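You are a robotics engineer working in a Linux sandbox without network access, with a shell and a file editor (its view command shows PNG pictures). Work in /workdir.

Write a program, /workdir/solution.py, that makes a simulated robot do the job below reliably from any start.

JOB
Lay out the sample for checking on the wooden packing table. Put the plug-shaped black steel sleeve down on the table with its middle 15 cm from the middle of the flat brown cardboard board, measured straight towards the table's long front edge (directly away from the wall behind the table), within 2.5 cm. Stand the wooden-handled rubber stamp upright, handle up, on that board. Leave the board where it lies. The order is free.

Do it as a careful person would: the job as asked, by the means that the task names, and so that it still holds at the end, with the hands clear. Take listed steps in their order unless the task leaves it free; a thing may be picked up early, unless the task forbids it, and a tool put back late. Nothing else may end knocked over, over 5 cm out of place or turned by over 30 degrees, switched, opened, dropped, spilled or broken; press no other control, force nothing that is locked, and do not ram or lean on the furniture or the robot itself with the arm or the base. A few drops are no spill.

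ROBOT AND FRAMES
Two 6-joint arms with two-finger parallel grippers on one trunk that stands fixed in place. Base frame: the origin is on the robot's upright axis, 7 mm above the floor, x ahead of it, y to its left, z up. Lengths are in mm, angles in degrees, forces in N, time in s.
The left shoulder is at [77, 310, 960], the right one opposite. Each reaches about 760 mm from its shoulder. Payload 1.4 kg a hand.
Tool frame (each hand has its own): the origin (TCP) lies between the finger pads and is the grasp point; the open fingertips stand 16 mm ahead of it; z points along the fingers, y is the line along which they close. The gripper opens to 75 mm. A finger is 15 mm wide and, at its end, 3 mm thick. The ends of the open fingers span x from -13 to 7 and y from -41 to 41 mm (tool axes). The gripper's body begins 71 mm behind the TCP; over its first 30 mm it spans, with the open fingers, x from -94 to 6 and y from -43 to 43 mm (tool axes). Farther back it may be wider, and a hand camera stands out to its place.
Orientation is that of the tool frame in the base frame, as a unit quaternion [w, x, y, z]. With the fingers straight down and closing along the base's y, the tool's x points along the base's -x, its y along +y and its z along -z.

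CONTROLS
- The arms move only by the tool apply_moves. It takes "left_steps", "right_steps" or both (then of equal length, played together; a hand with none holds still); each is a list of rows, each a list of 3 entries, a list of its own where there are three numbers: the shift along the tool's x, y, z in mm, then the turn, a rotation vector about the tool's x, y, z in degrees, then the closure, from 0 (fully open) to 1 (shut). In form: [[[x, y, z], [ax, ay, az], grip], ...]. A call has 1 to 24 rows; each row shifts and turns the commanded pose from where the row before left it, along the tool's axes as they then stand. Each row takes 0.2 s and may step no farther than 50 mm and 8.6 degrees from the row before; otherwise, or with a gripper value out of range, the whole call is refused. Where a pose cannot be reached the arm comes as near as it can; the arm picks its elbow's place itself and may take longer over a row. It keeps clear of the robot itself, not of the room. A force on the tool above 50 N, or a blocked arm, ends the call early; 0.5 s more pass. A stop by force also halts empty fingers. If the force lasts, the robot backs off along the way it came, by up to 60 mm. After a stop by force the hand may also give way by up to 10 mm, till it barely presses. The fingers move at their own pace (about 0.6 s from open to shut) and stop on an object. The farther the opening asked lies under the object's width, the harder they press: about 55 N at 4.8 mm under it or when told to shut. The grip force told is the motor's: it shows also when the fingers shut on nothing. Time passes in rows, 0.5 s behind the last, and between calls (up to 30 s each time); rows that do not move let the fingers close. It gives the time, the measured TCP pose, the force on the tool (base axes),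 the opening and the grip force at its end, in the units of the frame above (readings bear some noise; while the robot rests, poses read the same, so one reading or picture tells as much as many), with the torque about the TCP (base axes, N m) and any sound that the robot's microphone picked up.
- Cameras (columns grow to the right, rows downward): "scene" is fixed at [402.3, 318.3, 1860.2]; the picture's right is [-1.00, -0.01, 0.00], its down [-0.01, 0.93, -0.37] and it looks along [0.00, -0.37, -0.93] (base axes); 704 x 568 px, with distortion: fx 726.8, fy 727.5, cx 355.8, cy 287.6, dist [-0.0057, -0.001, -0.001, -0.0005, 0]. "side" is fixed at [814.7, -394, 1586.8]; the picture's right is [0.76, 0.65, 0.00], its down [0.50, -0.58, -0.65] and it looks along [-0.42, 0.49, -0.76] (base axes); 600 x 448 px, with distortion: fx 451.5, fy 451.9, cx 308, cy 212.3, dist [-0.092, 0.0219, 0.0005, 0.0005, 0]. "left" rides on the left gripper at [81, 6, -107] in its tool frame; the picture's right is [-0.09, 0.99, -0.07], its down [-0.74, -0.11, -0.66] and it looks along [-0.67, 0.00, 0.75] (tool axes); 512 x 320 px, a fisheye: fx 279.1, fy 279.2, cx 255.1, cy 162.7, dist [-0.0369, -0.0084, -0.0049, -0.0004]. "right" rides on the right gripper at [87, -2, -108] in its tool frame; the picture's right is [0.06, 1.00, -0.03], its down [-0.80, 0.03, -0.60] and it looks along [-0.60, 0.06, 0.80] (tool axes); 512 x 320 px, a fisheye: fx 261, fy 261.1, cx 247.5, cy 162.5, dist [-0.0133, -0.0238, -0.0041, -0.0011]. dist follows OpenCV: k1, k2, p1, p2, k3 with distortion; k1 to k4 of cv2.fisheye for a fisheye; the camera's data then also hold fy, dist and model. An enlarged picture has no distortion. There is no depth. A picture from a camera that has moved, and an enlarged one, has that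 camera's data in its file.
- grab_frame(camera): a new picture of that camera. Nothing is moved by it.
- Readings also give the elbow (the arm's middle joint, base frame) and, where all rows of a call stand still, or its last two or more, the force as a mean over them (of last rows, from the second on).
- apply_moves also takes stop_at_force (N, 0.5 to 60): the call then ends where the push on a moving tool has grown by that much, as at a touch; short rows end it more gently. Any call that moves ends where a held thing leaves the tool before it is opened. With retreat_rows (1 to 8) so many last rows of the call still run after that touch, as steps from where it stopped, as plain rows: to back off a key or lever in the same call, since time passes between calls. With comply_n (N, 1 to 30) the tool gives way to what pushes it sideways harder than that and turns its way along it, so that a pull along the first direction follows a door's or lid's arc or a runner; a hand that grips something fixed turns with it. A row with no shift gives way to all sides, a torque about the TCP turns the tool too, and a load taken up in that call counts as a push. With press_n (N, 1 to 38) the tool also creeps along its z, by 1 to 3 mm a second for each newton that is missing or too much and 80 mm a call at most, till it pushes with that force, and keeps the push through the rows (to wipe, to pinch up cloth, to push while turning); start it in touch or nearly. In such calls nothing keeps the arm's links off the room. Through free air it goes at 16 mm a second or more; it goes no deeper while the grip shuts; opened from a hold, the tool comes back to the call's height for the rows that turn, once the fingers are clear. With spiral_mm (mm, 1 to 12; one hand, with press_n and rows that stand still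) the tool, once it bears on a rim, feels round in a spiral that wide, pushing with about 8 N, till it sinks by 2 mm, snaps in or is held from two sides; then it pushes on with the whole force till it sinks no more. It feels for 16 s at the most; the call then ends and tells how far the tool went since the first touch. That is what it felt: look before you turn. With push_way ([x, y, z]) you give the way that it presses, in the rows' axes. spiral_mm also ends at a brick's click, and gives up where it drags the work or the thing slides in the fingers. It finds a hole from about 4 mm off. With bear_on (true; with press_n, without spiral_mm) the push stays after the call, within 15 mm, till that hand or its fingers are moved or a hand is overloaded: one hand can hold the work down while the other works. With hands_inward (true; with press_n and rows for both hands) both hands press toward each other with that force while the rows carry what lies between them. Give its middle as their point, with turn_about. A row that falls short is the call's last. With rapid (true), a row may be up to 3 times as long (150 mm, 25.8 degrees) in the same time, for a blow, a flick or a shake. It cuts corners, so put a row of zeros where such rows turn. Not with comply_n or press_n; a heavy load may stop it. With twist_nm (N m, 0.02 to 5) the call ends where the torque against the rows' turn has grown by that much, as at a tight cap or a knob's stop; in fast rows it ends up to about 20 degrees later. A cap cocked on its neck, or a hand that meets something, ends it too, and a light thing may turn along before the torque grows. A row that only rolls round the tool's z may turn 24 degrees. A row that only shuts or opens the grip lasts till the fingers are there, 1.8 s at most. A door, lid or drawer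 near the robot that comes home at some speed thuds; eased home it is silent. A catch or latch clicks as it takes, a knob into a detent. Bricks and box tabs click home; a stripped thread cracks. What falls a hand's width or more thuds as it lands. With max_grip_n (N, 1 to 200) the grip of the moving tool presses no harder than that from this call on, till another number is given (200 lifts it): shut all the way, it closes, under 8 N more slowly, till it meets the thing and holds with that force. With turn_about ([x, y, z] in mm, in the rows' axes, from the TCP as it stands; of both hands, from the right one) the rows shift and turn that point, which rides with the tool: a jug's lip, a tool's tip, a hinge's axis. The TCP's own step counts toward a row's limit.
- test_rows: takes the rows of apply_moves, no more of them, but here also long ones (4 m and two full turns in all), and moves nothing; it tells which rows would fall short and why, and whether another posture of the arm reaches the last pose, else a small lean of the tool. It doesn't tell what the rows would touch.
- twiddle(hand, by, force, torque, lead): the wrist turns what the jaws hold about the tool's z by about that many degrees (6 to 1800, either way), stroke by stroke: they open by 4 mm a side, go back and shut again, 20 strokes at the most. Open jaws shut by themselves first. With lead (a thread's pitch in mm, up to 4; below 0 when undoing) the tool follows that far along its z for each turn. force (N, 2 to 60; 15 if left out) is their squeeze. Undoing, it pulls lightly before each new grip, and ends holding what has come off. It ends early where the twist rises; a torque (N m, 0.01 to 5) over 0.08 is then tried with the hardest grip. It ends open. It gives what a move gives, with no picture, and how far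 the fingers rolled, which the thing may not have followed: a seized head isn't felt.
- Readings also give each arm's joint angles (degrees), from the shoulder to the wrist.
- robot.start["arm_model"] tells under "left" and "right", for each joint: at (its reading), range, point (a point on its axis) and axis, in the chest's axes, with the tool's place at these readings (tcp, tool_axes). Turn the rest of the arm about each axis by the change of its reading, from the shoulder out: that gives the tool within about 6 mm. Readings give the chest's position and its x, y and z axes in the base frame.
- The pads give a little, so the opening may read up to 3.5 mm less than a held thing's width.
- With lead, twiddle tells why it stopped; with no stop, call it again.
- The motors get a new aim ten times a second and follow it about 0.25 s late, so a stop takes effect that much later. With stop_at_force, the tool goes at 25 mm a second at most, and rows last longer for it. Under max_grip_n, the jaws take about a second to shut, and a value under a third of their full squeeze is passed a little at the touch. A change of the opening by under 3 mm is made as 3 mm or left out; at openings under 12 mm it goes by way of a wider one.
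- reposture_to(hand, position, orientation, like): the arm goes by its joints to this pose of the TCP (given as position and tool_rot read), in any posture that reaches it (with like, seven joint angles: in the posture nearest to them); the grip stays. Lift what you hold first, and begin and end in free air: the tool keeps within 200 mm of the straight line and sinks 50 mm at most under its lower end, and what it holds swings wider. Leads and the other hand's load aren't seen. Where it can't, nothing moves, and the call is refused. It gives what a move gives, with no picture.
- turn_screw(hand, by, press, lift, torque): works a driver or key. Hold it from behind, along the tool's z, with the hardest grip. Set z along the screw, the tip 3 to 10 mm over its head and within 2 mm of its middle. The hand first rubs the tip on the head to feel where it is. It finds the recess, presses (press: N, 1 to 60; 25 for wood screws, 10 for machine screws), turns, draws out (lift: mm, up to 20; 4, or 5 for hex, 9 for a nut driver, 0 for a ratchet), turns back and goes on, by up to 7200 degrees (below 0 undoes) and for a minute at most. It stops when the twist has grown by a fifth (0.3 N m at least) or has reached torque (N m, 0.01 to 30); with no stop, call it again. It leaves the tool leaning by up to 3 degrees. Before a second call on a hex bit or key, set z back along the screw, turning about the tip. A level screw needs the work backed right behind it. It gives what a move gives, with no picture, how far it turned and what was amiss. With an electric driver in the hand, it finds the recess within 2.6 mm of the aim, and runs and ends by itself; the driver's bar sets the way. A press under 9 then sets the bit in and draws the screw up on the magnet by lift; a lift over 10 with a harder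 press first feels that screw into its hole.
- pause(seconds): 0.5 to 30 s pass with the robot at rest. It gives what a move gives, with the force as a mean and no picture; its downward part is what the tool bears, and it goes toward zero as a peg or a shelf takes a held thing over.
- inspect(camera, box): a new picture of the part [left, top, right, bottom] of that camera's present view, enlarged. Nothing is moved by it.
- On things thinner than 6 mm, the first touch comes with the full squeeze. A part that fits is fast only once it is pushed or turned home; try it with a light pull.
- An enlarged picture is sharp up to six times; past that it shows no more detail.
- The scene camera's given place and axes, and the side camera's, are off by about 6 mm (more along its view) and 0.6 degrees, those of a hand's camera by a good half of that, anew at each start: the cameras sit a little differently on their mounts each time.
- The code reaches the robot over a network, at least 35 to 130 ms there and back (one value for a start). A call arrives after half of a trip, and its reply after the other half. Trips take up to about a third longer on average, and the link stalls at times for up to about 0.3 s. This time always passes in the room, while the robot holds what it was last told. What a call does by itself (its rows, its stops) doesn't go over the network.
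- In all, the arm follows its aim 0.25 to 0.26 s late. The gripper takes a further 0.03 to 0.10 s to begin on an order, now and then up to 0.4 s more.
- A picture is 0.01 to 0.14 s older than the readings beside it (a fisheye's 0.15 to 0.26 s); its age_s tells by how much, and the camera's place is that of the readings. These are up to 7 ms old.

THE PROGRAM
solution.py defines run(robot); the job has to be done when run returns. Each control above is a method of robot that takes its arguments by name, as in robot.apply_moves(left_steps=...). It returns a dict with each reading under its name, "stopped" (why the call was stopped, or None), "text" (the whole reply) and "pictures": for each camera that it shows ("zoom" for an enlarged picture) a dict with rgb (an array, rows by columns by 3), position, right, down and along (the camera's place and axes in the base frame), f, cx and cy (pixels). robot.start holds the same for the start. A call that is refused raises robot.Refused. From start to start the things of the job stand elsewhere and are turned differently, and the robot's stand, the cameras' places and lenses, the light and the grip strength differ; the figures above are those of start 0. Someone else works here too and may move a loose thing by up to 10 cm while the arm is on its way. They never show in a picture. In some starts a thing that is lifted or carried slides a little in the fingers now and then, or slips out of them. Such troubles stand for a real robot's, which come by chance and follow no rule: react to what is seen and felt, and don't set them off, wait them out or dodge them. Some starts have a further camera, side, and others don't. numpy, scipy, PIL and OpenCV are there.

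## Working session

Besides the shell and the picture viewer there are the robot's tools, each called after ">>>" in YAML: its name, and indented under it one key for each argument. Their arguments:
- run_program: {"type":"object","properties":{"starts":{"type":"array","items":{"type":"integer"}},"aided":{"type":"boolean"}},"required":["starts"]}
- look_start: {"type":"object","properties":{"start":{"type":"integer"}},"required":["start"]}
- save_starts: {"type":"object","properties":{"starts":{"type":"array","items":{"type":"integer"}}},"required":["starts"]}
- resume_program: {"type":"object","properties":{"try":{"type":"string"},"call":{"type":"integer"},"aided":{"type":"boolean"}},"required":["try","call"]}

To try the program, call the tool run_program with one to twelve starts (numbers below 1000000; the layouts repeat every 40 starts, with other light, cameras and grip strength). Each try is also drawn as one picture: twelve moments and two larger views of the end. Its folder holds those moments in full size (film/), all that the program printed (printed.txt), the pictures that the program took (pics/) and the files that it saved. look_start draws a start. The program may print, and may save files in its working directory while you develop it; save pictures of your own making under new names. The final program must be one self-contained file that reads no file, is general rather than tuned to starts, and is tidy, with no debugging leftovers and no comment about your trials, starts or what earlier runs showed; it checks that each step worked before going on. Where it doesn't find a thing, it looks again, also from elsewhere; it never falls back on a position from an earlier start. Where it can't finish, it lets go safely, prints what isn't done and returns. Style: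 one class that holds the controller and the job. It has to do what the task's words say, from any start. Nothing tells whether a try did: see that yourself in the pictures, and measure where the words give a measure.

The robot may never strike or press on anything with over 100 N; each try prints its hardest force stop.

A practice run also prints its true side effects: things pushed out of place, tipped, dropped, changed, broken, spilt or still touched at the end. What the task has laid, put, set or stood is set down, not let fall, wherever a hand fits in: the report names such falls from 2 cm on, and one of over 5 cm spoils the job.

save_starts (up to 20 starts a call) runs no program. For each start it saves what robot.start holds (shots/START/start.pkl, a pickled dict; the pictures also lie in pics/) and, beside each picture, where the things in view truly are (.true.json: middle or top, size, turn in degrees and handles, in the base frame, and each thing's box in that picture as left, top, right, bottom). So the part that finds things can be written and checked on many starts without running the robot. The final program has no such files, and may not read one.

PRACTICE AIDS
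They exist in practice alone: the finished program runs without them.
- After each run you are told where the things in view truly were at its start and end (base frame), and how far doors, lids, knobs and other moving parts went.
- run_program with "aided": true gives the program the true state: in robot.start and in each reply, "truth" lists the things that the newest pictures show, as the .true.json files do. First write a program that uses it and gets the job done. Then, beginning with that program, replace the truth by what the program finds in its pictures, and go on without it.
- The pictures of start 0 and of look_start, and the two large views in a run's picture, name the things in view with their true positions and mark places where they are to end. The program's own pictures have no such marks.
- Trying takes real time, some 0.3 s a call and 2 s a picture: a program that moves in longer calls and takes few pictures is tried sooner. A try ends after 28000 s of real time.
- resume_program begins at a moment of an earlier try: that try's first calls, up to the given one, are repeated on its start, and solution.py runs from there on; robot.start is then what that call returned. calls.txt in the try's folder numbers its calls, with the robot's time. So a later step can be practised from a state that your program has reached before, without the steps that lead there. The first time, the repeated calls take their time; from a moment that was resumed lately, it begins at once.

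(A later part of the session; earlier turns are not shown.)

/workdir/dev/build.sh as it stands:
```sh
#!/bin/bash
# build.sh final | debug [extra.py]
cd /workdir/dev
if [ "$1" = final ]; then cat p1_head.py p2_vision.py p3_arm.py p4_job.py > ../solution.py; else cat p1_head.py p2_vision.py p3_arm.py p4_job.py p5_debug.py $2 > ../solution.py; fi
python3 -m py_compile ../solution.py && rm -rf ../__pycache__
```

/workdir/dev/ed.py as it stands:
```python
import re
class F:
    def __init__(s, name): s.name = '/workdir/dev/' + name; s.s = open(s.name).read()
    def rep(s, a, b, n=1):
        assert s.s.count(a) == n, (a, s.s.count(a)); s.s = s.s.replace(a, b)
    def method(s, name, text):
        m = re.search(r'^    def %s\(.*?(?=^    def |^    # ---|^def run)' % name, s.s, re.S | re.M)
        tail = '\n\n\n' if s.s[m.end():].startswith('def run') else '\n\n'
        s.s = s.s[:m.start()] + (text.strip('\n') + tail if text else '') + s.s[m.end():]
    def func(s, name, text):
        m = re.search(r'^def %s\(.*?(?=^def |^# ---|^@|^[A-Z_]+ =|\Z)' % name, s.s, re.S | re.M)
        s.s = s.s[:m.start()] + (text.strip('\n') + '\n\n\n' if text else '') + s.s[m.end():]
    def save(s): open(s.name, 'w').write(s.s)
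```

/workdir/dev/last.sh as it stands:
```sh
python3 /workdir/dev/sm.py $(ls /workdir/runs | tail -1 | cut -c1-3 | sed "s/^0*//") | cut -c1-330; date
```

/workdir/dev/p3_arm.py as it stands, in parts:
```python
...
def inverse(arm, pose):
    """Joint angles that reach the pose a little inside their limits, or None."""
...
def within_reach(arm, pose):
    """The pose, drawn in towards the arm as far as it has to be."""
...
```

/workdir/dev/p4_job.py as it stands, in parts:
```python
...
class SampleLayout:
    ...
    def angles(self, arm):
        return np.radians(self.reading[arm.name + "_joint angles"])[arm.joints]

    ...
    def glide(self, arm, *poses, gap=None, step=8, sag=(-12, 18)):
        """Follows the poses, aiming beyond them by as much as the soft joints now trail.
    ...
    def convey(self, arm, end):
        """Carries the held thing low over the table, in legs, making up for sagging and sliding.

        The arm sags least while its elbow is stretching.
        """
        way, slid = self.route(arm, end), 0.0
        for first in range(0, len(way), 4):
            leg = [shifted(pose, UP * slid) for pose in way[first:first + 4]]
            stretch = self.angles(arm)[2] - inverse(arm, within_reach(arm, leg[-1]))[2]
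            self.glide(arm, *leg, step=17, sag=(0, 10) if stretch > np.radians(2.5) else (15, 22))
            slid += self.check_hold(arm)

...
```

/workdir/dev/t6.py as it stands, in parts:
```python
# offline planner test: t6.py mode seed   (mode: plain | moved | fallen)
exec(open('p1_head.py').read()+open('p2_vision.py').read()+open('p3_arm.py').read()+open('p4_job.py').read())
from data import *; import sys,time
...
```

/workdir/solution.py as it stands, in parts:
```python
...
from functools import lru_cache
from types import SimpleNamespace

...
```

>>> run_program:
  starts: [184,206,209]
  aided: true

```text
start 184: the program ran to its end; ended at 126 s after 112 calls; force stops 0; side effects: none; picture: runs/027_start184/film.png
truly, at the start (base frame, mm): steel sleeve middle [589.0, 60.0, 946.0], turned -177.0 degrees; packing table top top [678.0, 9.0, 934.0], turned -90.0 degrees; rubber stamp middle [359.0, -161.0, 974.0], turned -138.0 degrees; cardboard offcut middle [685.0, -43.0, 936.0], turned 90.0 degrees; cardboard crumb middle [406.0, -391.0, 936.0], turned -149.0 degrees; batch card middle [433.0, -564.0, 935.0], turned -87.0 degrees; cardboard crumb middle [459.0, -381.0, 935.0], turned -103.0 degrees; cardboard crumb middle [505.0, -319.0, 936.0], turned -143.0 degrees; cardboard crumb middle [527.0, -361.0, 936.0], turned 101.0 degrees; cardboard crumb middle [533.0, -277.0, 935.0], turned -144.0 degrees; cardboard crumb middle [513.0, -235.0, 936.0], turned 94.0 degrees; shop scale tare button middle [581.0, 592.0, 1001.0], slid to -0.0 (shut 0.0, open 2.0)
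truly, at the end (base frame, mm): steel sleeve middle [539.0, -34.0, 946.0], turned 146.0 degrees; packing table top top [678.0, 9.0, 934.0], turned -90.0 degrees; rubber stamp middle [692.0, -44.0, 980.0], turned -116.0 degrees; cardboard offcut middle [686.0, -43.0, 936.0], turned 90.0 degrees; cardboard crumb middle [406.0, -391.0, 936.0], turned -149.0 degrees; cardboard crumb middle [459.0, -381.0, 935.0], turned -103.0 degrees; cardboard crumb middle [505.0, -319.0, 936.0], turned -143.0 degrees; cardboard crumb middle [513.0, -235.0, 936.0], turned 94.0 degrees; cardboard crumb middle [533.0, -277.0, 935.0], turned -144.0 degrees; cardboard crumb middle [527.0, -361.0, 936.0], turned 101.0 degrees; batch card middle [433.0, -564.0, 935.0], turned -87.0 degrees
truly, parts that move: shop scale tare button slides from 0 (shut) to 2 (open) mm: -0 at the start, -0 to -0 on the way, -0 at the end

start 206: the program ran to its end; ended at 123 s after 113 calls; force stops 0; side effects: none; picture: runs/027_start206/film.png
truly, at the start (base frame, mm): steel sleeve middle [504.0, 185.0, 872.0], turned -156.0 degrees; packing table top top [720.0, 43.0, 860.0], turned -84.0 degrees; rubber stamp middle [475.0, -109.0, 898.0], turned 82.0 degrees; cardboard offcut middle [587.0, 60.0, 863.0], turned 96.0 degrees; cardboard crumb middle [517.0, -360.0, 862.0], turned -143.0 degrees; cardboard crumb middle [564.0, -345.0, 862.0], turned -96.0 degrees; cardboard crumb middle [598.0, -282.0, 862.0], turned -136.0 degrees; cardboard crumb middle [597.0, -203.0, 862.0], turned 101.0 degrees; cardboard crumb middle [624.0, -318.0, 862.0], turned 108.0 degrees; cardboard crumb middle [620.0, -240.0, 862.0], turned -137.0 degrees; batch card middle [629.0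, -576.0, 861.0], turned -119.0 degrees; shop scale middle [602.0, 603.0, 1064.0], turned -120.0 degrees
truly, at the end (base frame, mm): steel sleeve middle [443.0, 38.0, 872.0], turned -156.0 degrees; packing table top top [720.0, 43.0, 860.0], turned -84.0 degrees; rubber stamp middle [586.0, 63.0, 903.0], turned 102.0 degrees; cardboard offcut middle [587.0, 60.0, 862.0], turned 96.0 degrees; cardboard crumb middle [517.0, -360.0, 862.0], turned -143.0 degrees; cardboard crumb middle [564.0, -345.0, 862.0], turned -96.0 degrees; shop scale tare button middle [452.0, 622.0, 923.0], slid to -0.0 (shut 0.0, open 2.0); cardboard crumb middle [598.0, -282.0, 862.0], turned -136.0 degrees; cardboard crumb middle [597.0, -203.0, 862.0], turned 101.0 degrees
truly, parts that move: shop scale tare button slides from 0 (shut) to 2 (open) mm: -0 at the start, -0 to -0 on the way, -0 at the end

start 209: the program ran to its end; ended at 133 s after 121 calls; force stops 0; side effects: none; picture: runs/027_start209/film.png
truly, at the start (base frame, mm): steel sleeve middle [689.0, -219.0, 922.0], turned 149.0 degrees; packing table top top [639.0, -503.0, 910.0], turned -129.0 degrees; rubber stamp middle [461.0, -356.0, 950.0], turned 27.0 degrees; cardboard offcut middle [606.0, -575.0, 912.0], turned 51.0 degrees; cardboard crumb middle [366.0, -592.0, 912.0], turned 56.0 degrees; cardboard crumb middle [355.0, -636.0, 912.0], turned 178.0 degrees; cardboard crumb middle [309.0, -651.0, 912.0], turned 179.0 degrees; cardboard crumb middle [190.0, -648.0, 912.0], turned 172.0 degrees; cardboard crumb middle [237.0, -672.0, 912.0], turned -141.0 degrees
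truly, at the end (base frame, mm): steel sleeve middle [492.0, -483.0, 922.0], turned 173.0 degrees; packing table top top [639.0, -503.0, 910.0], turned -129.0 degrees; rubber stamp middle [606.0, -588.0, 955.0], turned 34.0 degrees; cardboard offcut middle [606.0, -575.0, 912.0], turned 51.0 degrees; cardboard crumb middle [366.0, -592.0, 912.0], turned 56.0 degrees; cardboard crumb middle [190.0, -648.0, 912.0], turned 172.0 degrees; cardboard crumb middle [355.0, -636.0, 912.0], turned 178.0 degrees; cardboard crumb middle [309.0, -651.0, 912.0], turned 179.0 degrees; cardboard crumb middle [237.0, -672.0, 912.0], turned -141.0 degrees; cardboard crumb middle [300.0, -697.0, 912.0], turned 62.0 degrees
truly, parts that move: shop scale tare button slides from 0 (shut) to 2 (open) mm: -0 at the start, -0 to -0 on the way, -0 at the end
```

```bash
cd /workdir && bash dev/last.sh
```

```text
== 027_start184
SURVEY c8 scene dz -6 dout -0.4 | board (-1 9) m0.78 | stamp (-4 8) m0.87 | sleeve (-2 10) m0.87 sl.err (52 103) st.err (-123 328)
   c12 stamp right pitch 66 az 1 turn 22 cost 132 | .84 .79 .83 .85 .84(-3 -1 1) H.79(-8 0 3)f25 H.78(-4 -0 -0)f25 H.83(-7 0 3)f32 H.83(-8 0 2)f23 H.82(-8 -0 3)f29 H.81(-8 -0 3)f29 H.80(-8 -0 3)f27 H.80(-8 -0 3)f26 B.82(8 -3 3) H.79(-8 -0 3)f26 B.87(1 -0 -1) T-21(3 0) foot 5 tilt 1
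S m0.88 m0.81 m0.95 sl.err (52 104) st.err (0 -8)
   c63 sleeve left pitch 39 az 3 turn -38 short 18 cost 87 | .76 .84 .84 T-26(-0 0) .72(-9 1 14) H.73(-5 0 19)f24 H.64(-3 -1 15)f18 H.64(-3 -2 16)f31 H.66(-4 -3 17)f30 T-33(2 -2) foot 0 tilt 1
S m0.88 m0.81 m0.96 sl.err (4 7) st.err (0 -8)
Done.
RESULT t 124 sleeve err 9 stamp (-1 -6) relyaw -26.0 tilt 0
== 027_start206
SURVEY c8 scene dz -0 dout 0.2 | board (-2 1) m0.71 | stamp (-2 -0) m0.91 | sleeve (-1 2) m0.87 sl.err (67 142) st.err (-157 130)
   c13 stamp left pitch 40 az -45 turn 20 cost 45 | .89 .77 .77 .79 .80(-3 1 1) H.77(2 0 -0)f27 H.76(1 0 1)f33 H.74(1 -0 1)f34 H.81(0 0 1)f37 H.80(0 0 1)f51 B.68(3 -4 -6) T-46(1 -1) foot 5 tilt 0
S m0.80 m0.90 m0.94 sl.err (67 142) st.err (3 -1)
   c61 sleeve left pitch 15 az 24 turn 0 cost 23 | .88 .83 .84 T-24(-0 0) .72(-3 -5 10) H.85(-1 0 9)f25 H.80(-1 0 9)f28 H.86(-0 -0 9)f34 H.85(-0 -0 9)f37 T-38(6 -3) foot 0 tilt 1
S m0.80 m0.90 m0.98 sl.err (5 -6) st.err (3 -1)
Done.
RESULT t 122 sleeve err 8 stamp (3 1) relyaw 6.0 tilt 0
== 027_start209
SURVEY c9 scene dz -4 dout 0.1 | board (13 5) m0.57 | stamp (8 6) m0.92 | sleeve (13 8) m0.91 sl.err (199 264) st.err (76 255)
   c13 stamp right pitch 54 az -32 turn 6 cost 64 | .87 .79 .78 .78 .85 .84(-1 -0 -0) H.74(0 -0 -1)f25 H.71(-0 -0 -1)f31 H.84(-1 -0 -0)f31 H.85(-1 -0 -0)f31 H.89(-1 0 -0)f31 H.85(-1 -0 -0)f32 B.77(-5 -3 1) H.87(-2 -0 0)f31 B.73(1 0 -1) T-26(3 -2) foot 5 tilt 1
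S m0.61 m0.91 m0.99 sl.err (199 265) st.err (-13 -10)
   c63 sleeve right pitch 48 az -7 turn 0 cost 135 | .78 .70 .80 T-29(-2 0) .77(2 4 7) held #29 sleeve FAIL held #30 sleeve FAIL held #31 sleeve FAIL held #32 sleeve FAIL held #33 sleeve FAIL held #34 sleeve FAIL held #35 sleeve FAIL T-32(4 -2) foot -1 tilt 4
S m0.61 m0.91 m0.97 sl.err (-1 -3) st.err (-13 -10)
Done.
RESULT t 132 sleeve err 4 stamp (-10 -8) relyaw -17.0 tilt 0
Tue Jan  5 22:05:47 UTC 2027
```

```bash
cd /workdir/dev && python3 - <<'E'
from ed import F
f=F('p4_job.py')
f.rep('''        The arm sags least while its elbow is stretching.
''','''        The arm sags most while its elbow folds.
''')
f.rep('''            stretch = self.angles(arm)[2] - inverse(arm, within_reach(arm, leg[-1]))[2]
            self.glide(arm, *leg, step=17, sag=(0, 10) if stretch > np.radians(2.5) else (15, 22))
''','''            folds = inverse(arm, within_reach(arm, leg[-1]))[2] > self.angles(arm)[2]
            self.glide(arm, *leg, step=17, sag=(13, 22) if folds else (-4, 12))
''')
f.save()
E
cat vm.py vc.py | head -50; python3 vm.py 027_start209 27 28 29 31 2>&1 | tail -3
```

```text
# vm.py 7_2:18 19 7_0:3 : whole hand pictures, small
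exec(open('/workdir/dev/vl.py').read().replace("__name__=='__main__'","False"))
ims=[]
for a in sys.argv[1:]:
    if ':' in a: r,a=a.split(':'); L=loadlog(r)
    im=pic(L[int(a)],r+':'+a); ims.append(im[:480,140:900].copy()); cv2.putText(ims[-1],r+':'+a,(5,470),0,0.9,(0,255,255),2)
mont(ims,'/tmp/o.png',3,600,380)
from vl import *
ims=[]; C={}
for a in sys.argv[1:]:
    if ':' in a: r,a=a.split(':')
    if r not in C: C[r]=loadlog(r)
    ims.append(crop(C[r][int(a)],r+':'+a))
mont(ims,'/tmp/o.png',min(4,len(ims)),400,400)
    im=pic(L[int(a)],r+':'+a); ims.append(im[:480,140:900].copy()); cv2.putText(ims[-1],r+':'+a,(5,470),0,0.9,(0,255,255),2)
           ^
NameError: name 'L' is not defined
```

```bash
cd /workdir/dev && python3 vm.py 27_209:27 28 29 31 33 35 2>&1 | tail -3
```

```text
(no output)
```

View /tmp/o.png

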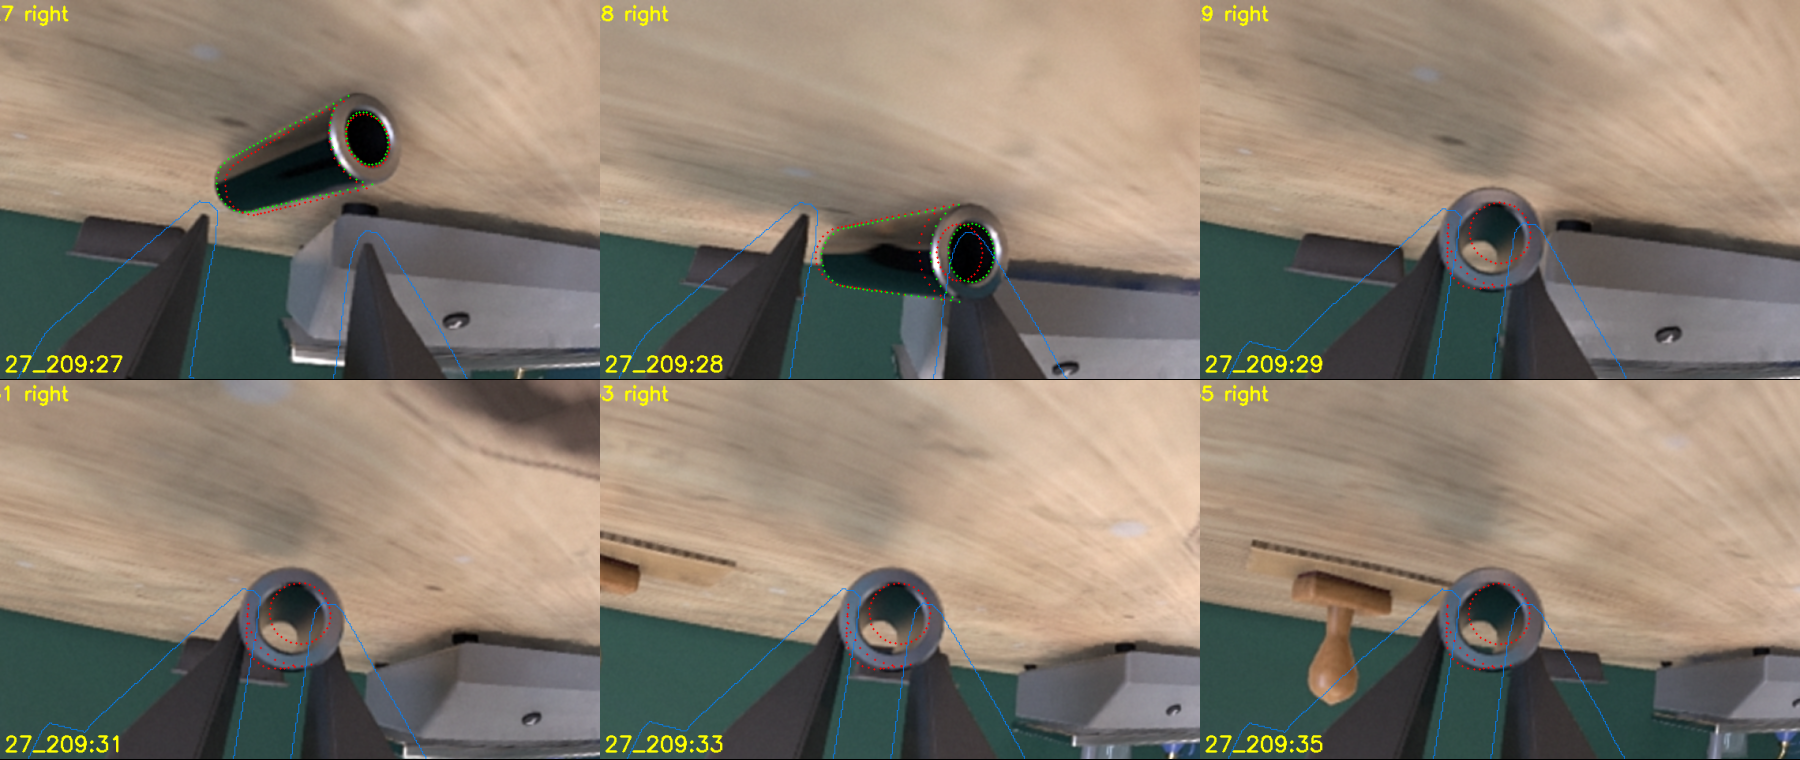

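```bash
cd /workdir && dev/build.sh final && wc -l solution.py && python3 - <<'E'
import ast,re,collections
src=open('/workdir/solution.py').read(); t=ast.parse(src)
words=collections.Counter(re.findall(r'[A-Za-z_]\w*',re.sub(r'""".*?"""|#.*?$','',src,flags=re.S|re.M)))
for n in ast.walk(t):
    if isinstance(n,(ast.FunctionDef,ast.ClassDef)):
        if words[n.name]<2: print('unused def',n.name)
    if isinstance(n,ast.FunctionDef):
        st={x.id for x in ast.walk(n) if isinstance(x,ast.Name) and isinstance(x.ctx,ast.Store)}|{a.arg for a in n.args.args}
        ld={x.id for x in ast.walk(n) if isinstance(x,ast.Name) and isinstance(x.ctx,ast.Load)}
        if st-ld-{'_'}: print('unused local',n.name,st-ld-{'_'})
for n in t.body:
    if isinstance(n,ast.Assign):
        for x in n.targets:
            if words[x.id]<2: print('unused const',x.id)
    if isinstance(n,(ast.Import,ast.ImportFrom)):
        for a in n.names:
            if words[a.asname or a.name]<2: print('unused import',a.name)
la={x.attr for x in ast.walk(t) if isinstance(x,ast.Attribute) and isinstance(x.ctx,ast.Load)}
sa={x.attr for x in ast.walk(t) if isinstance(x,ast.Attribute) and isinstance(x.ctx,ast.Store)}
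for n in ast.walk(t):
    if isinstance(n,ast.Call) and getattr(n.func,'id','') in('SimpleNamespace','changed'): sa|={k.arg for k in n.keywords if k.arg}
print('attrs never read',sa-la)
print('max line',max(map(len,src.split('\n'))), 'classes',[n.name for n in t.body if isinstance(n,ast.ClassDef)])
print(re.findall(r'.*(?:truth|open\(|pickle|print\(|trial|debug).*',src))
E
```

```text
1312 solution.py
unused def __init__
unused local reachable {'self'}
unused local grasp_pose {'self'}
unused local takes {'self'}
unused local above {'self'}
attrs never read set()
max line 110 classes ['SampleLayout']
['                print(f"Trouble: {trouble}")', '        print("Not in place: " + ", ".join(undone) if undone else "Done.")', '                    print(f"Trouble: {trouble}")']
```

>>> run_program:
  starts: [246,224]

```text
start 246: the program ran to its end; ended at 124 s after 108 calls; force stops 0; side effects: none; picture: runs/028_start246/film.png
truly, at the start (base frame, mm): steel sleeve middle [504.0, 185.0, 872.0], turned -156.0 degrees; packing table top top [720.0, 43.0, 860.0], turned -84.0 degrees; rubber stamp middle [475.0, -109.0, 898.0], turned 82.0 degrees; cardboard offcut middle [587.0, 60.0, 863.0], turned 96.0 degrees; cardboard crumb middle [517.0, -360.0, 862.0], turned -143.0 degrees; cardboard crumb middle [564.0, -345.0, 862.0], turned -96.0 degrees; cardboard crumb middle [598.0, -282.0, 862.0], turned -136.0 degrees; cardboard crumb middle [597.0, -203.0, 862.0], turned 101.0 degrees; cardboard crumb middle [624.0, -318.0, 862.0], turned 108.0 degrees; cardboard crumb middle [620.0, -240.0, 862.0], turned -137.0 degrees; batch card middle [629.0, -576.0, 861.0], turned -119.0 degrees; shop scale middle [602.0, 603.0, 1064.0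], turned -120.0 degrees
truly, at the end (base frame, mm): steel sleeve middle [440.0, 38.0, 872.0], turned -156.0 degrees; packing table top top [720.0, 43.0, 860.0], turned -84.0 degrees; rubber stamp middle [581.0, 64.0, 903.0], turned 102.0 degrees; cardboard offcut middle [587.0, 60.0, 862.0], turned 96.0 degrees; cardboard crumb middle [517.0, -360.0, 862.0], turned -143.0 degrees; cardboard crumb middle [564.0, -345.0, 862.0], turned -96.0 degrees; shop scale tare button middle [452.0, 622.0, 923.0], slid to -0.0 (shut 0.0, open 2.0); cardboard crumb middle [598.0, -282.0, 862.0], turned -136.0 degrees; cardboard crumb middle [597.0, -203.0, 862.0], turned 101.0 degrees
truly, parts that move: shop scale tare button slides from 0 (shut) to 2 (open) mm: -0 at the start, -0 to -0 on the way, -0 at the end
Done.

start 224: the program ran to its end; ended at 123 s after 112 calls; force stops 0; side effects: none; picture: runs/028_start224/film.png
truly, at the start (base frame, mm): steel sleeve middle [589.0, 60.0, 946.0], turned -177.0 degrees; packing table top top [678.0, 9.0, 934.0], turned -90.0 degrees; rubber stamp middle [359.0, -161.0, 974.0], turned -138.0 degrees; cardboard offcut middle [685.0, -43.0, 936.0], turned 90.0 degrees; cardboard crumb middle [406.0, -391.0, 936.0], turned -149.0 degrees; batch card middle [433.0, -564.0, 935.0], turned -87.0 degrees; cardboard crumb middle [459.0, -381.0, 935.0], turned -103.0 degrees; cardboard crumb middle [505.0, -319.0, 936.0], turned -143.0 degrees; cardboard crumb middle [527.0, -361.0, 936.0], turned 101.0 degrees; cardboard crumb middle [533.0, -277.0, 935.0], turned -144.0 degrees; cardboard crumb middle [513.0, -235.0, 936.0], turned 94.0 degrees; shop scale tare button middle [581.0, 592.0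, 1001.0], slid to -0.0 (shut 0.0, open 2.0)
truly, at the end (base frame, mm): steel sleeve middle [538.0, -38.0, 946.0], turned 144.0 degrees; packing table top top [678.0, 9.0, 934.0], turned -90.0 degrees; rubber stamp middle [697.0, -42.0, 980.0], turned -138.0 degrees; cardboard offcut middle [686.0, -43.0, 936.0], turned 90.0 degrees; cardboard crumb middle [406.0, -391.0, 936.0], turned -149.0 degrees; cardboard crumb middle [459.0, -381.0, 935.0], turned -103.0 degrees; cardboard crumb middle [505.0, -319.0, 936.0], turned -143.0 degrees; cardboard crumb middle [513.0, -235.0, 936.0], turned 94.0 degrees; cardboard crumb middle [527.0, -361.0, 936.0], turned 101.0 degrees; cardboard crumb middle [533.0, -277.0, 935.0], turned -144.0 degrees; batch card middle [433.0, -564.0, 935.0], turned -87.0 degrees
truly, parts that move: shop scale tare button slides from 0 (shut) to 2 (open) mm: -0 at the start, -0 to -0 on the way, -0 at the end
Done.
```

>>> run_program:
  starts: [28,29,30,31,32,33]

```text
start 28: the program ran to its end; ended at 114 s after 105 calls; force stops 0; side effects: none; picture: runs/029_start28/film.png
truly, at the start (base frame, mm): steel sleeve middle [380.0, 154.0, 930.0], turned 172.0 degrees; packing table top top [680.0, -48.0, 917.0], turned -92.0 degrees; rubber stamp middle [394.0, -205.0, 958.0], turned -28.0 degrees; cardboard offcut middle [566.0, 57.0, 920.0], turned 88.0 degrees; cardboard crumb middle [397.0, -442.0, 919.0], turned -151.0 degrees; cardboard crumb middle [450.0, -434.0, 919.0], turned -105.0 degrees; shop scale tare button middle [513.0, 446.0, 985.0], slid to -0.0 (shut 0.0, open 2.0); cardboard crumb middle [497.0, -372.0, 919.0], turned -145.0 degrees; cardboard crumb middle [518.0, -415.0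, 919.0], turned 99.0 degrees; batch card middle [451.0, -664.0, 918.0], turned -73.0 degrees; cardboard crumb middle [527.0, -332.0, 919.0], turned -145.0 degrees; cardboard crumb middle [508.0, -289.0, 919.0], turned 93.0 degrees; shop scale middle [672.0, 483.0, 1138.0], turned -100.0 degrees
truly, at the end (base frame, mm): steel sleeve middle [414.0, 62.0, 930.0], turned 172.0 degrees; packing table top top [680.0, -48.0, 917.0], turned -92.0 degrees; rubber stamp middle [568.0, 59.0, 963.0], turned -28.0 degrees; cardboard offcut middle [566.0, 57.0, 920.0], turned 88.0 degrees; cardboard crumb middle [397.0, -442.0, 919.0], turned -151.0 degrees; cardboard crumb middle [450.0, -434.0, 919.0], turned -105.0 degrees; cardboard crumb middle [497.0, -372.0, 919.0], turned -145.0 degrees; cardboard crumb middle [508.0, -289.0, 919.0], turned 93.0 degrees; shop scale tare button middle [513.0, 446.0, 985.0], slid to -0.0 (shut 0.0, open 2.0); cardboard crumb middle [527.0, -332.0, 919.0], turned -145.0 degrees; cardboard crumb middle [518.0, -415.0, 919.0], turned 99.0 degrees
truly, parts that move: shop scale tare button slides from 0 (shut) to 2 (open) mm: -0 at the start, -0 to -0 on the way, -0 at the end
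Done.

start 29: the program ran to its end; ended at 118 s after 109 calls; force stops 0; side effects: none; picture: runs/029_start29/film.png
truly, at the start (base frame, mm): steel sleeve middle [457.0, 40.0, 916.0], turned 169.0 degrees; packing table top top [685.0, -89.0, 904.0], turned -86.0 degrees; rubber stamp middle [555.0, -288.0, 945.0], turned 24.0 degrees; cardboard offcut middle [599.0, -24.0, 907.0], turned 94.0 degrees; cardboard crumb middle [449.0, -507.0, 906.0], turned -145.0 degrees; cardboard crumb middle [501.0, -493.0, 906.0], turned -98.0 degrees; cardboard crumb middle [542.0, -344.0, 906.0], turned 99.0 degrees; cardboard crumb middle [540.0, -427.0, 906.0], turned -139.0 degrees; cardboard crumb middle [565.0, -384.0, 906.0], turned -139.0 degrees; shop scale tare button middle [518.0, 455.0, 971.0], slid to -0.0 (shut 0.0, open 2.0); cardboard crumb middle [566.0, -467.0, 906.0], turned 105.0 degrees; batch card middle [492.0, -712.0, 905.0], turned -97.0 degrees
truly, at the end (base frame, mm): steel sleeve middle [450.0, -27.0, 916.0], turned 142.0 degrees; packing table top top [685.0, -89.0, 904.0], turned -86.0 degrees; rubber stamp middle [608.0, -19.0, 950.0], turned 49.0 degrees; cardboard offcut middle [603.0, -22.0, 907.0], turned 94.0 degrees; cardboard crumb middle [449.0, -507.0, 906.0], turned -145.0 degrees; shop scale tare button middle [518.0, 455.0, 971.0], slid to -0.0 (shut 0.0, open 2.0); cardboard crumb middle [542.0, -344.0, 906.0], turned 99.0 degrees; cardboard crumb middle [501.0, -493.0, 906.0], turned -98.0 degrees; cardboard crumb middle [540.0, -427.0, 906.0], turned -139.0 degrees; cardboard crumb middle [565.0, -384.0, 906.0], turned -139.0 degrees; cardboard crumb middle [566.0, -467.0, 906.0], turned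 105.0 degrees
truly, parts that move: shop scale tare button slides from 0 (shut) to 2 (open) mm: -0 at the start, -0 to -0 on the way, -0 at the end
Done.

start 30: the program ran to its end; ended at 145 s after 123 calls; force stops 0; side effects: none; picture: runs/029_start30/film.png
truly, at the start (base frame, mm): steel sleeve middle [533.0, 192.0, 874.0], turned 177.0 degrees; packing table top top [715.0, 29.0, 863.0], turned -86.0 degrees; rubber stamp middle [475.0, -231.0, 901.0], turned 10.0 degrees; cardboard offcut middle [692.0, 28.0, 865.0], turned 94.0 degrees; shop scale tare button middle [556.0, 393.0, 925.0], slid to -0.0 (shut 0.0, open 2.0); cardboard crumb middle [542.0, -349.0, 865.0], turned -98.0 degrees; cardboard crumb middle [579.0, -288.0, 865.0], turned -138.0 degrees; cardboard crumb middle [581.0, -210.0, 865.0], turned 99.0 degrees; cardboard crumb middle [604.0, -325.0, 865.0], turned 106.0 degrees; cardboard crumb middle [603.0, -247.0, 865.0], turned -139.0 degrees; shop scale middle [606.0, 535.0, 1067.0], turned -42.0 degrees; batch card middle [616.0, -557.0, 864.0], turned -68.0 degrees
truly, at the end (base frame, mm): steel sleeve middle [550.0, 11.0, 874.0], turned 151.0 degrees; packing table top top [715.0, 29.0, 863.0], turned -86.0 degrees; rubber stamp middle [687.0, 18.0, 905.0], turned 39.0 degrees; cardboard offcut middle [697.0, 24.0, 865.0], turned 95.0 degrees; cardboard crumb middle [493.0, -362.0, 865.0], turned -145.0 degrees; shop scale tare button middle [556.0, 393.0, 925.0], slid to -0.0 (shut 0.0, open 2.0); cardboard crumb middle [542.0, -349.0, 865.0], turned -98.0 degrees; cardboard crumb middle [579.0, -288.0, 865.0], turned -138.0 degrees; cardboard crumb middle [581.0, -210.0, 865.0], turned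 99.0 degrees; cardboard crumb middle [604.0, -325.0, 865.0], turned 106.0 degrees; cardboard crumb middle [603.0, -247.0, 865.0], turned -139.0 degrees
truly, parts that move: shop scale tare button slides from 0 (shut) to 2 (open) mm: -0 at the start, -0 to -0 on the way, -0 at the end
Done.

start 31: the program ran to its end; ended at 131 s after 115 calls; force stops 0; side effects: none; picture: runs/029_start31/film.png
truly, at the start (base frame, mm): steel sleeve middle [94.0, 651.0, 937.0], turned -90.0 degrees; packing table top top [229.0, 798.0, 925.0], turned -7.0 degrees; rubber stamp middle [405.0, 555.0, 966.0], turned -139.0 degrees; cardboard offcut middle [45.0, 827.0, 928.0], turned 173.0 degrees; cardboard crumb middle [599.0, 487.0, 927.0], turned -66.0 degrees; cardboard crumb middle [595.0, 540.0, 927.0], turned -19.0 degrees; cardboard crumb middle [455.0, 609.0, 927.0], turned 178.0 degrees; cardboard crumb middle [538.0, 591.0, 927.0], turned -59.0 degrees; cardboard crumb middle [500.0, 624.0, 927.0], turned -60.0 degrees; cardboard crumb middle [582.0, 609.0, 927.0], turned -175.0 degrees
truly, at the end (base frame, mm): steel sleeve middle [29.0, 683.0, 937.0], turned -90.0 degrees; packing table top top [229.0, 798.0, 925.0], turned -7.0 degrees; rubber stamp middle [40.0, 825.0, 971.0], turned -135.0 degrees; cardboard offcut middle [45.0, 827.0, 928.0], turned 173.0 degrees; cardboard crumb middle [455.0, 609.0, 927.0], turned 178.0 degrees; cardboard crumb middle [599.0, 487.0, 927.0], turned -66.0 degrees; cardboard crumb middle [500.0, 624.0, 927.0], turned -60.0 degrees
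truly, parts that move: shop scale tare button slides from 0 (shut) to 2 (open) mm: -0 at the start, -0 to -0 on the way, -0 at the end
Done.

start 32: the program ran to its end; ended at 127 s after 115 calls; force stops 0; side effects: none; picture: runs/029_start32/film.png
truly, at the start (base frame, mm): steel sleeve middle [251.0, 617.0, 915.0], turned -138.0 degrees; packing table top top [435.0, 682.0, 903.0], turned -42.0 degrees; rubber stamp middle [468.0, 251.0, 943.0], turned -73.0 degrees; cardboard offcut middle [594.0, 603.0, 906.0], turned 138.0 degrees; shop scale tare button middle [198.0, 789.0, 969.0], slid to -0.0 (shut 0.0, open 2.0); shop scale middle [155.0, 941.0, 1117.0], turned -7.0 degrees
truly, at the end (base frame, mm): steel sleeve middle [498.0, 493.0, 915.0], turned -139.0 degrees; packing table top top [435.0, 682.0, 903.0], turned -42.0 degrees; rubber stamp middle [596.0, 614.0, 948.0], turned -37.0 degrees; cardboard offcut middle [594.0, 603.0, 906.0], turned 138.0 degrees; cardboard crumb middle [512.0, 407.0, 905.0], turned 143.0 degrees; cardboard crumb middle [561.0, 230.0, 905.0], turned -100.0 degrees; cardboard crumb middle [556.0, 394.0, 905.0], turned -95.0 degrees; cardboard crumb middle [569.0, 347.0, 905.0], turned -94.0 degrees; cardboard crumb middle [586.0, 274.0, 905.0], turned -54.0 degrees; cardboard crumb middle [614.0, 336.0, 905.0], turned 150.0 degrees
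truly, parts that move: shop scale tare button slides from 0 (shut) to 2 (open) mm: -0 at the start, -0 to -0 on the way, -0 at the end
Done.

start 33: the program ran to its end; ended at 124 s after 116 calls; force stops 0; side effects: none; picture: runs/029_start33/film.png
truly, at the start (base frame, mm): steel sleeve middle [520.0, 164.0, 852.0], turned 178.0 degrees; packing table top top [669.0, 144.0, 841.0], turned -97.0 degrees; rubber stamp middle [373.0, -28.0, 878.0], turned 141.0 degrees; cardboard offcut middle [688.0, -9.0, 843.0], turned 83.0 degrees; cardboard crumb middle [379.0, -199.0, 843.0], turned -156.0 degrees; cardboard crumb middle [429.0, -195.0, 843.0], turned -109.0 degrees; cardboard crumb middle [477.0, -142.0, 843.0], turned -149.0 degrees; cardboard crumb middle [493.0, -65.0, 843.0], turned 88.0 degrees; cardboard crumb middle [507.0, -106.0, 842.0], turned -150.0 degrees; cardboard crumb middle [493.0, -183.0, 842.0], turned 94.0 degrees; shop scale tare button middle [553.0, 458.0, 903.0], slid to -0.0 (shut 0.0, open 2.0); batch card middle [361.0, -347.0, 842.0], turned -56.0 degrees
truly, at the end (base frame, mm): steel sleeve middle [542.0, 10.0, 852.0], turned 148.0 degrees; packing table top top [669.0, 144.0, 841.0], turned -97.0 degrees; rubber stamp middle [680.0, -3.0, 883.0], turned 100.0 degrees; cardboard offcut middle [688.0, -9.0, 843.0], turned 83.0 degrees; batch card middle [361.0, -347.0, 842.0], turned -56.0 degrees; cardboard crumb middle [379.0, -199.0, 843.0], turned -156.0 degrees; cardboard crumb middle [429.0, -195.0, 843.0], turned -109.0 degrees; cardboard crumb middle [493.0, -183.0, 842.0], turned 94.0 degrees; cardboard crumb middle [477.0, -142.0, 843.0], turned -149.0 degrees; shop scale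 tare button middle [553.0, 458.0, 903.0], slid to -0.0 (shut 0.0, open 2.0); cardboard crumb middle [507.0, -106.0, 842.0], turned -150.0 degrees; cardboard crumb middle [493.0, -65.0, 843.0], turned 88.0 degrees
truly, parts that move: shop scale tare button slides from 0 (shut) to 2 (open) mm: -0 at the start, -0 to -0 on the way, -0 at the end
Done.
```

>>> run_program:
  starts: [34,35,36,37,38,39]

```text
start 34: the simulator could not run this start; take another

start 35: the program ran to its end; ended at 124 s after 113 calls; force stops 0; side effects: none; picture: runs/030_start35/film.png
truly, at the start (base frame, mm): steel sleeve middle [233.0, 554.0, 920.0], turned -134.0 degrees; packing table top top [566.0, 590.0, 907.0], turned -45.0 degrees; rubber stamp middle [542.0, 219.0, 948.0], turned 114.0 degrees; cardboard offcut middle [626.0, 572.0, 910.0], turned 135.0 degrees; shop scale tare button middle [255.0, 847.0, 974.0], slid to -0.0 (shut 0.0, open 2.0)
truly, at the end (base frame, mm): steel sleeve middle [524.0, 474.0, 920.0], turned -160.0 degrees; packing table top top [566.0, 590.0, 907.0], turned -45.0 degrees; rubber stamp middle [624.0, 575.0, 953.0], turned 125.0 degrees; cardboard offcut middle [628.0, 573.0, 910.0], turned 135.0 degrees; cardboard crumb middle [624.0, 306.0, 909.0], turned 140.0 degrees
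truly, parts that move: shop scale tare button slides from 0 (shut) to 2 (open) mm: -0 at the start, -0 to -0 on the way, -0 at the end
Done.

start 36: the program ran to its end; ended at 115 s after 107 calls; force stops 0; side effects: none; picture: runs/030_start36/film.png
truly, at the start (base frame, mm): steel sleeve middle [497.0, 83.0, 930.0], turned 170.0 degrees; packing table top top [689.0, -72.0, 918.0], turned -94.0 degrees; rubber stamp middle [443.0, -238.0, 959.0], turned 113.0 degrees; cardboard offcut middle [637.0, -145.0, 921.0], turned 86.0 degrees; cardboard crumb middle [396.0, -452.0, 920.0], turned -153.0 degrees; cardboard crumb middle [449.0, -446.0, 920.0], turned -106.0 degrees; batch card middle [448.0, -577.0, 919.0], turned -50.0 degrees; cardboard crumb middle [498.0, -386.0, 920.0], turned -147.0 degrees; cardboard crumb middle [517.0, -430.0, 920.0], turned 97.0 degrees; cardboard crumb middle [528.0, -347.0, 920.0], turned -147.0 degrees; cardboard crumb middle [511.0, -304.0, 920.0], turned 91.0 degrees; shop scale middle [703.0, 448.0, 1136.0], turned -136.0 degrees
truly, at the end (base frame, mm): steel sleeve middle [490.0, -128.0, 930.0], turned 136.0 degrees; packing table top top [689.0, -72.0, 918.0], turned -94.0 degrees; rubber stamp middle [642.0, -150.0, 964.0], turned 95.0 degrees; cardboard offcut middle [637.0, -145.0, 921.0], turned 86.0 degrees; cardboard crumb middle [396.0, -452.0, 920.0], turned -153.0 degrees; cardboard crumb middle [449.0, -446.0, 920.0], turned -106.0 degrees; cardboard crumb middle [511.0, -304.0, 920.0], turned 91.0 degrees; cardboard crumb middle [498.0, -386.0, 920.0], turned -147.0 degrees; cardboard crumb middle [528.0, -347.0, 920.0], turned -147.0 degrees; cardboard crumb middle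 [517.0, -430.0, 920.0], turned 97.0 degrees; batch card middle [448.0, -577.0, 919.0], turned -50.0 degrees
Done.

start 37: the program ran to its end; ended at 497 s after 425 calls; force stops 0; side effects: none; picture: runs/030_start37/film.png
truly, at the start (base frame, mm): steel sleeve middle [522.0, 214.0, 933.0], turned -158.0 degrees; packing table top top [802.0, 123.0, 921.0], turned -87.0 degrees; rubber stamp middle [468.0, -144.0, 962.0], turned -88.0 degrees; cardboard offcut middle [758.0, 83.0, 924.0], turned 93.0 degrees; cardboard crumb middle [556.0, -293.0, 923.0], turned -146.0 degrees; cardboard crumb middle [608.0, -280.0, 923.0], turned -99.0 degrees; cardboard crumb middle [649.0, -214.0, 923.0], turned -140.0 degrees; cardboard crumb middle [674.0, -255.0, 923.0], turned 104.0 degrees; cardboard crumb middle [653.0, -131.0, 923.0], turned 98.0 degrees; cardboard crumb middle [675.0, -172.0, 923.0], turned -140.0 degrees; batch card middle [652.0, -509.0, 922.0], turned -110.0 degrees
truly, at the end (base frame, mm): steel sleeve middle [613.0, 68.0, 933.0], turned 158.0 degrees; packing table top top [802.0, 123.0, 921.0], turned -87.0 degrees; rubber stamp middle [468.0, -144.0, 962.0], turned -88.0 degrees; cardboard offcut middle [758.0, 83.0, 924.0], turned 93.0 degrees; cardboard crumb middle [556.0, -293.0, 923.0], turned -146.0 degrees; cardboard crumb middle [608.0, -280.0, 923.0], turned -99.0 degrees
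truly, parts that move: shop scale tare button slides from 0 (shut) to 2 (open) mm: -0 at the start, -0 to -0 on the way, -0 at the end
Trouble: can't see the sleeve
Trouble: can't see the sleeve
Trouble: can't see the sleeve
Trouble: no arm can take the stamp to its place
Trouble: no arm can take the stamp to its place
Trouble: no arm can take the stamp to its place
Trouble: no arm can take the stamp to its place
Trouble: no arm can take the stamp to its place
Trouble: no arm can take the stamp to its place
Trouble: no arm can take the stamp to its place
Trouble: no arm can take the stamp to its place
Not in place: stamp

start 38: the program ran to its end; ended at 127 s after 118 calls; force stops 0; side effects: none; picture: runs/030_start38/film.png
truly, at the start (base frame, mm): steel sleeve middle [497.0, 46.0, 845.0], turned -175.0 degrees; packing table top top [684.0, -121.0, 834.0], turned -94.0 degrees; rubber stamp middle [396.0, -367.0, 871.0], turned 97.0 degrees; cardboard offcut middle [766.0, -185.0, 836.0], turned 86.0 degrees; shop scale tare button middle [492.0, 385.0, 895.0], slid to -0.0 (shut 0.0, open 2.0); cardboard crumb middle [521.0, -333.0, 835.0], turned 91.0 degrees; cardboard crumb middle [537.0, -373.0, 836.0], turned -147.0 degrees; cardboard crumb middle [416.0, -469.0, 836.0], turned -153.0 degrees; cardboard crumb middle [509.0, -408.0, 835.0], turned -147.0 degrees; cardboard crumb middle [464.0, -463.0, 836.0], turned -106.0 degrees; cardboard crumb middle [527.0, -448.0, 835.0], turned 97.0 degrees; shop scale middle [640.0, 369.0, 1034.0], turned -119.0 degrees
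truly, at the end (base frame, mm): steel sleeve middle [616.0, -166.0, 845.0], turned -175.0 degrees; packing table top top [684.0, -121.0, 834.0], turned -94.0 degrees; rubber stamp middle [770.0, -178.0, 875.0], turned 91.0 degrees; cardboard offcut middle [766.0, -184.0, 836.0], turned 86.0 degrees; shop scale tare button middle [492.0, 385.0, 895.0], slid to -0.0 (shut 0.0, open 2.0); cardboard crumb middle [416.0, -469.0, 836.0], turned -153.0 degrees; cardboard crumb middle [464.0, -463.0, 836.0], turned -106.0 degrees; cardboard crumb middle [521.0, -333.0, 835.0], turned 91.0 degrees; cardboard crumb middle [509.0, -408.0, 835.0], turned -147.0 degrees; cardboard crumb middle [537.0, -373.0, 836.0], turned -147.0 degrees; cardboard crumb middle [527.0, -448.0, 835.0], turned 97.0 degrees
truly, parts that move: shop scale tare button slides from 0 (shut) to 2 (open) mm: -0 at the start, -0 to -0 on the way, -0 at the end
Done.

start 39: the program ran to its end; ended at 113 s after 106 calls; force stops 0; side effects: none; picture: runs/030_start39/film.png
truly, at the start (base frame, mm): steel sleeve middle [465.0, 148.0, 853.0], turned 163.0 degrees; packing table top top [703.0, -31.0, 842.0], turned -88.0 degrees; rubber stamp middle [488.0, -121.0, 879.0], turned -96.0 degrees; cardboard offcut middle [634.0, 4.0, 845.0], turned 92.0 degrees; shop scale tare button middle [469.0, 485.0, 903.0], slid to -0.0 (shut 0.0, open 2.0); shop scale middle [609.0, 434.0, 1042.0], turned -133.0 degrees; cardboard crumb middle [563.0, -261.0, 844.0], turned 97.0 degrees; cardboard crumb middle [472.0, -408.0, 844.0], turned -147.0 degrees; cardboard crumb middle [583.0, -299.0, 844.0], turned -141.0 degrees; cardboard crumb middle [559.0, -338.0, 844.0],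 turned -140.0 degrees; cardboard crumb middle [520.0, -397.0, 844.0], turned -100.0 degrees
truly, at the end (base frame, mm): steel sleeve middle [485.0, -3.0, 853.0], turned 162.0 degrees; packing table top top [703.0, -31.0, 842.0], turned -88.0 degrees; rubber stamp middle [644.0, 12.0, 884.0], turned -90.0 degrees; cardboard offcut middle [634.0, 4.0, 845.0], turned 92.0 degrees; shop scale tare button middle [469.0, 485.0, 903.0], slid to -0.0 (shut 0.0, open 2.0); cardboard crumb middle [472.0, -408.0, 844.0], turned -147.0 degrees; cardboard crumb middle [520.0, -397.0, 844.0], turned -100.0 degrees; cardboard crumb middle [559.0, -338.0, 844.0], turned -140.0 degrees; cardboard crumb middle [563.0, -261.0, 844.0], turned 97.0 degrees; cardboard crumb middle [583.0, -299.0, 844.0], turned -141.0 degrees; cardboard crumb middle [581.0, -375.0, 844.0], turned 103.0 degrees; shop scale middle [609.0, 434.0, 1042.0], turned -133.0 degrees
truly, parts that move: shop scale tare button slides from 0 (shut) to 2 (open) mm: -0 at the start, -0 to -0 on the way, -0 at the end
Done.
```

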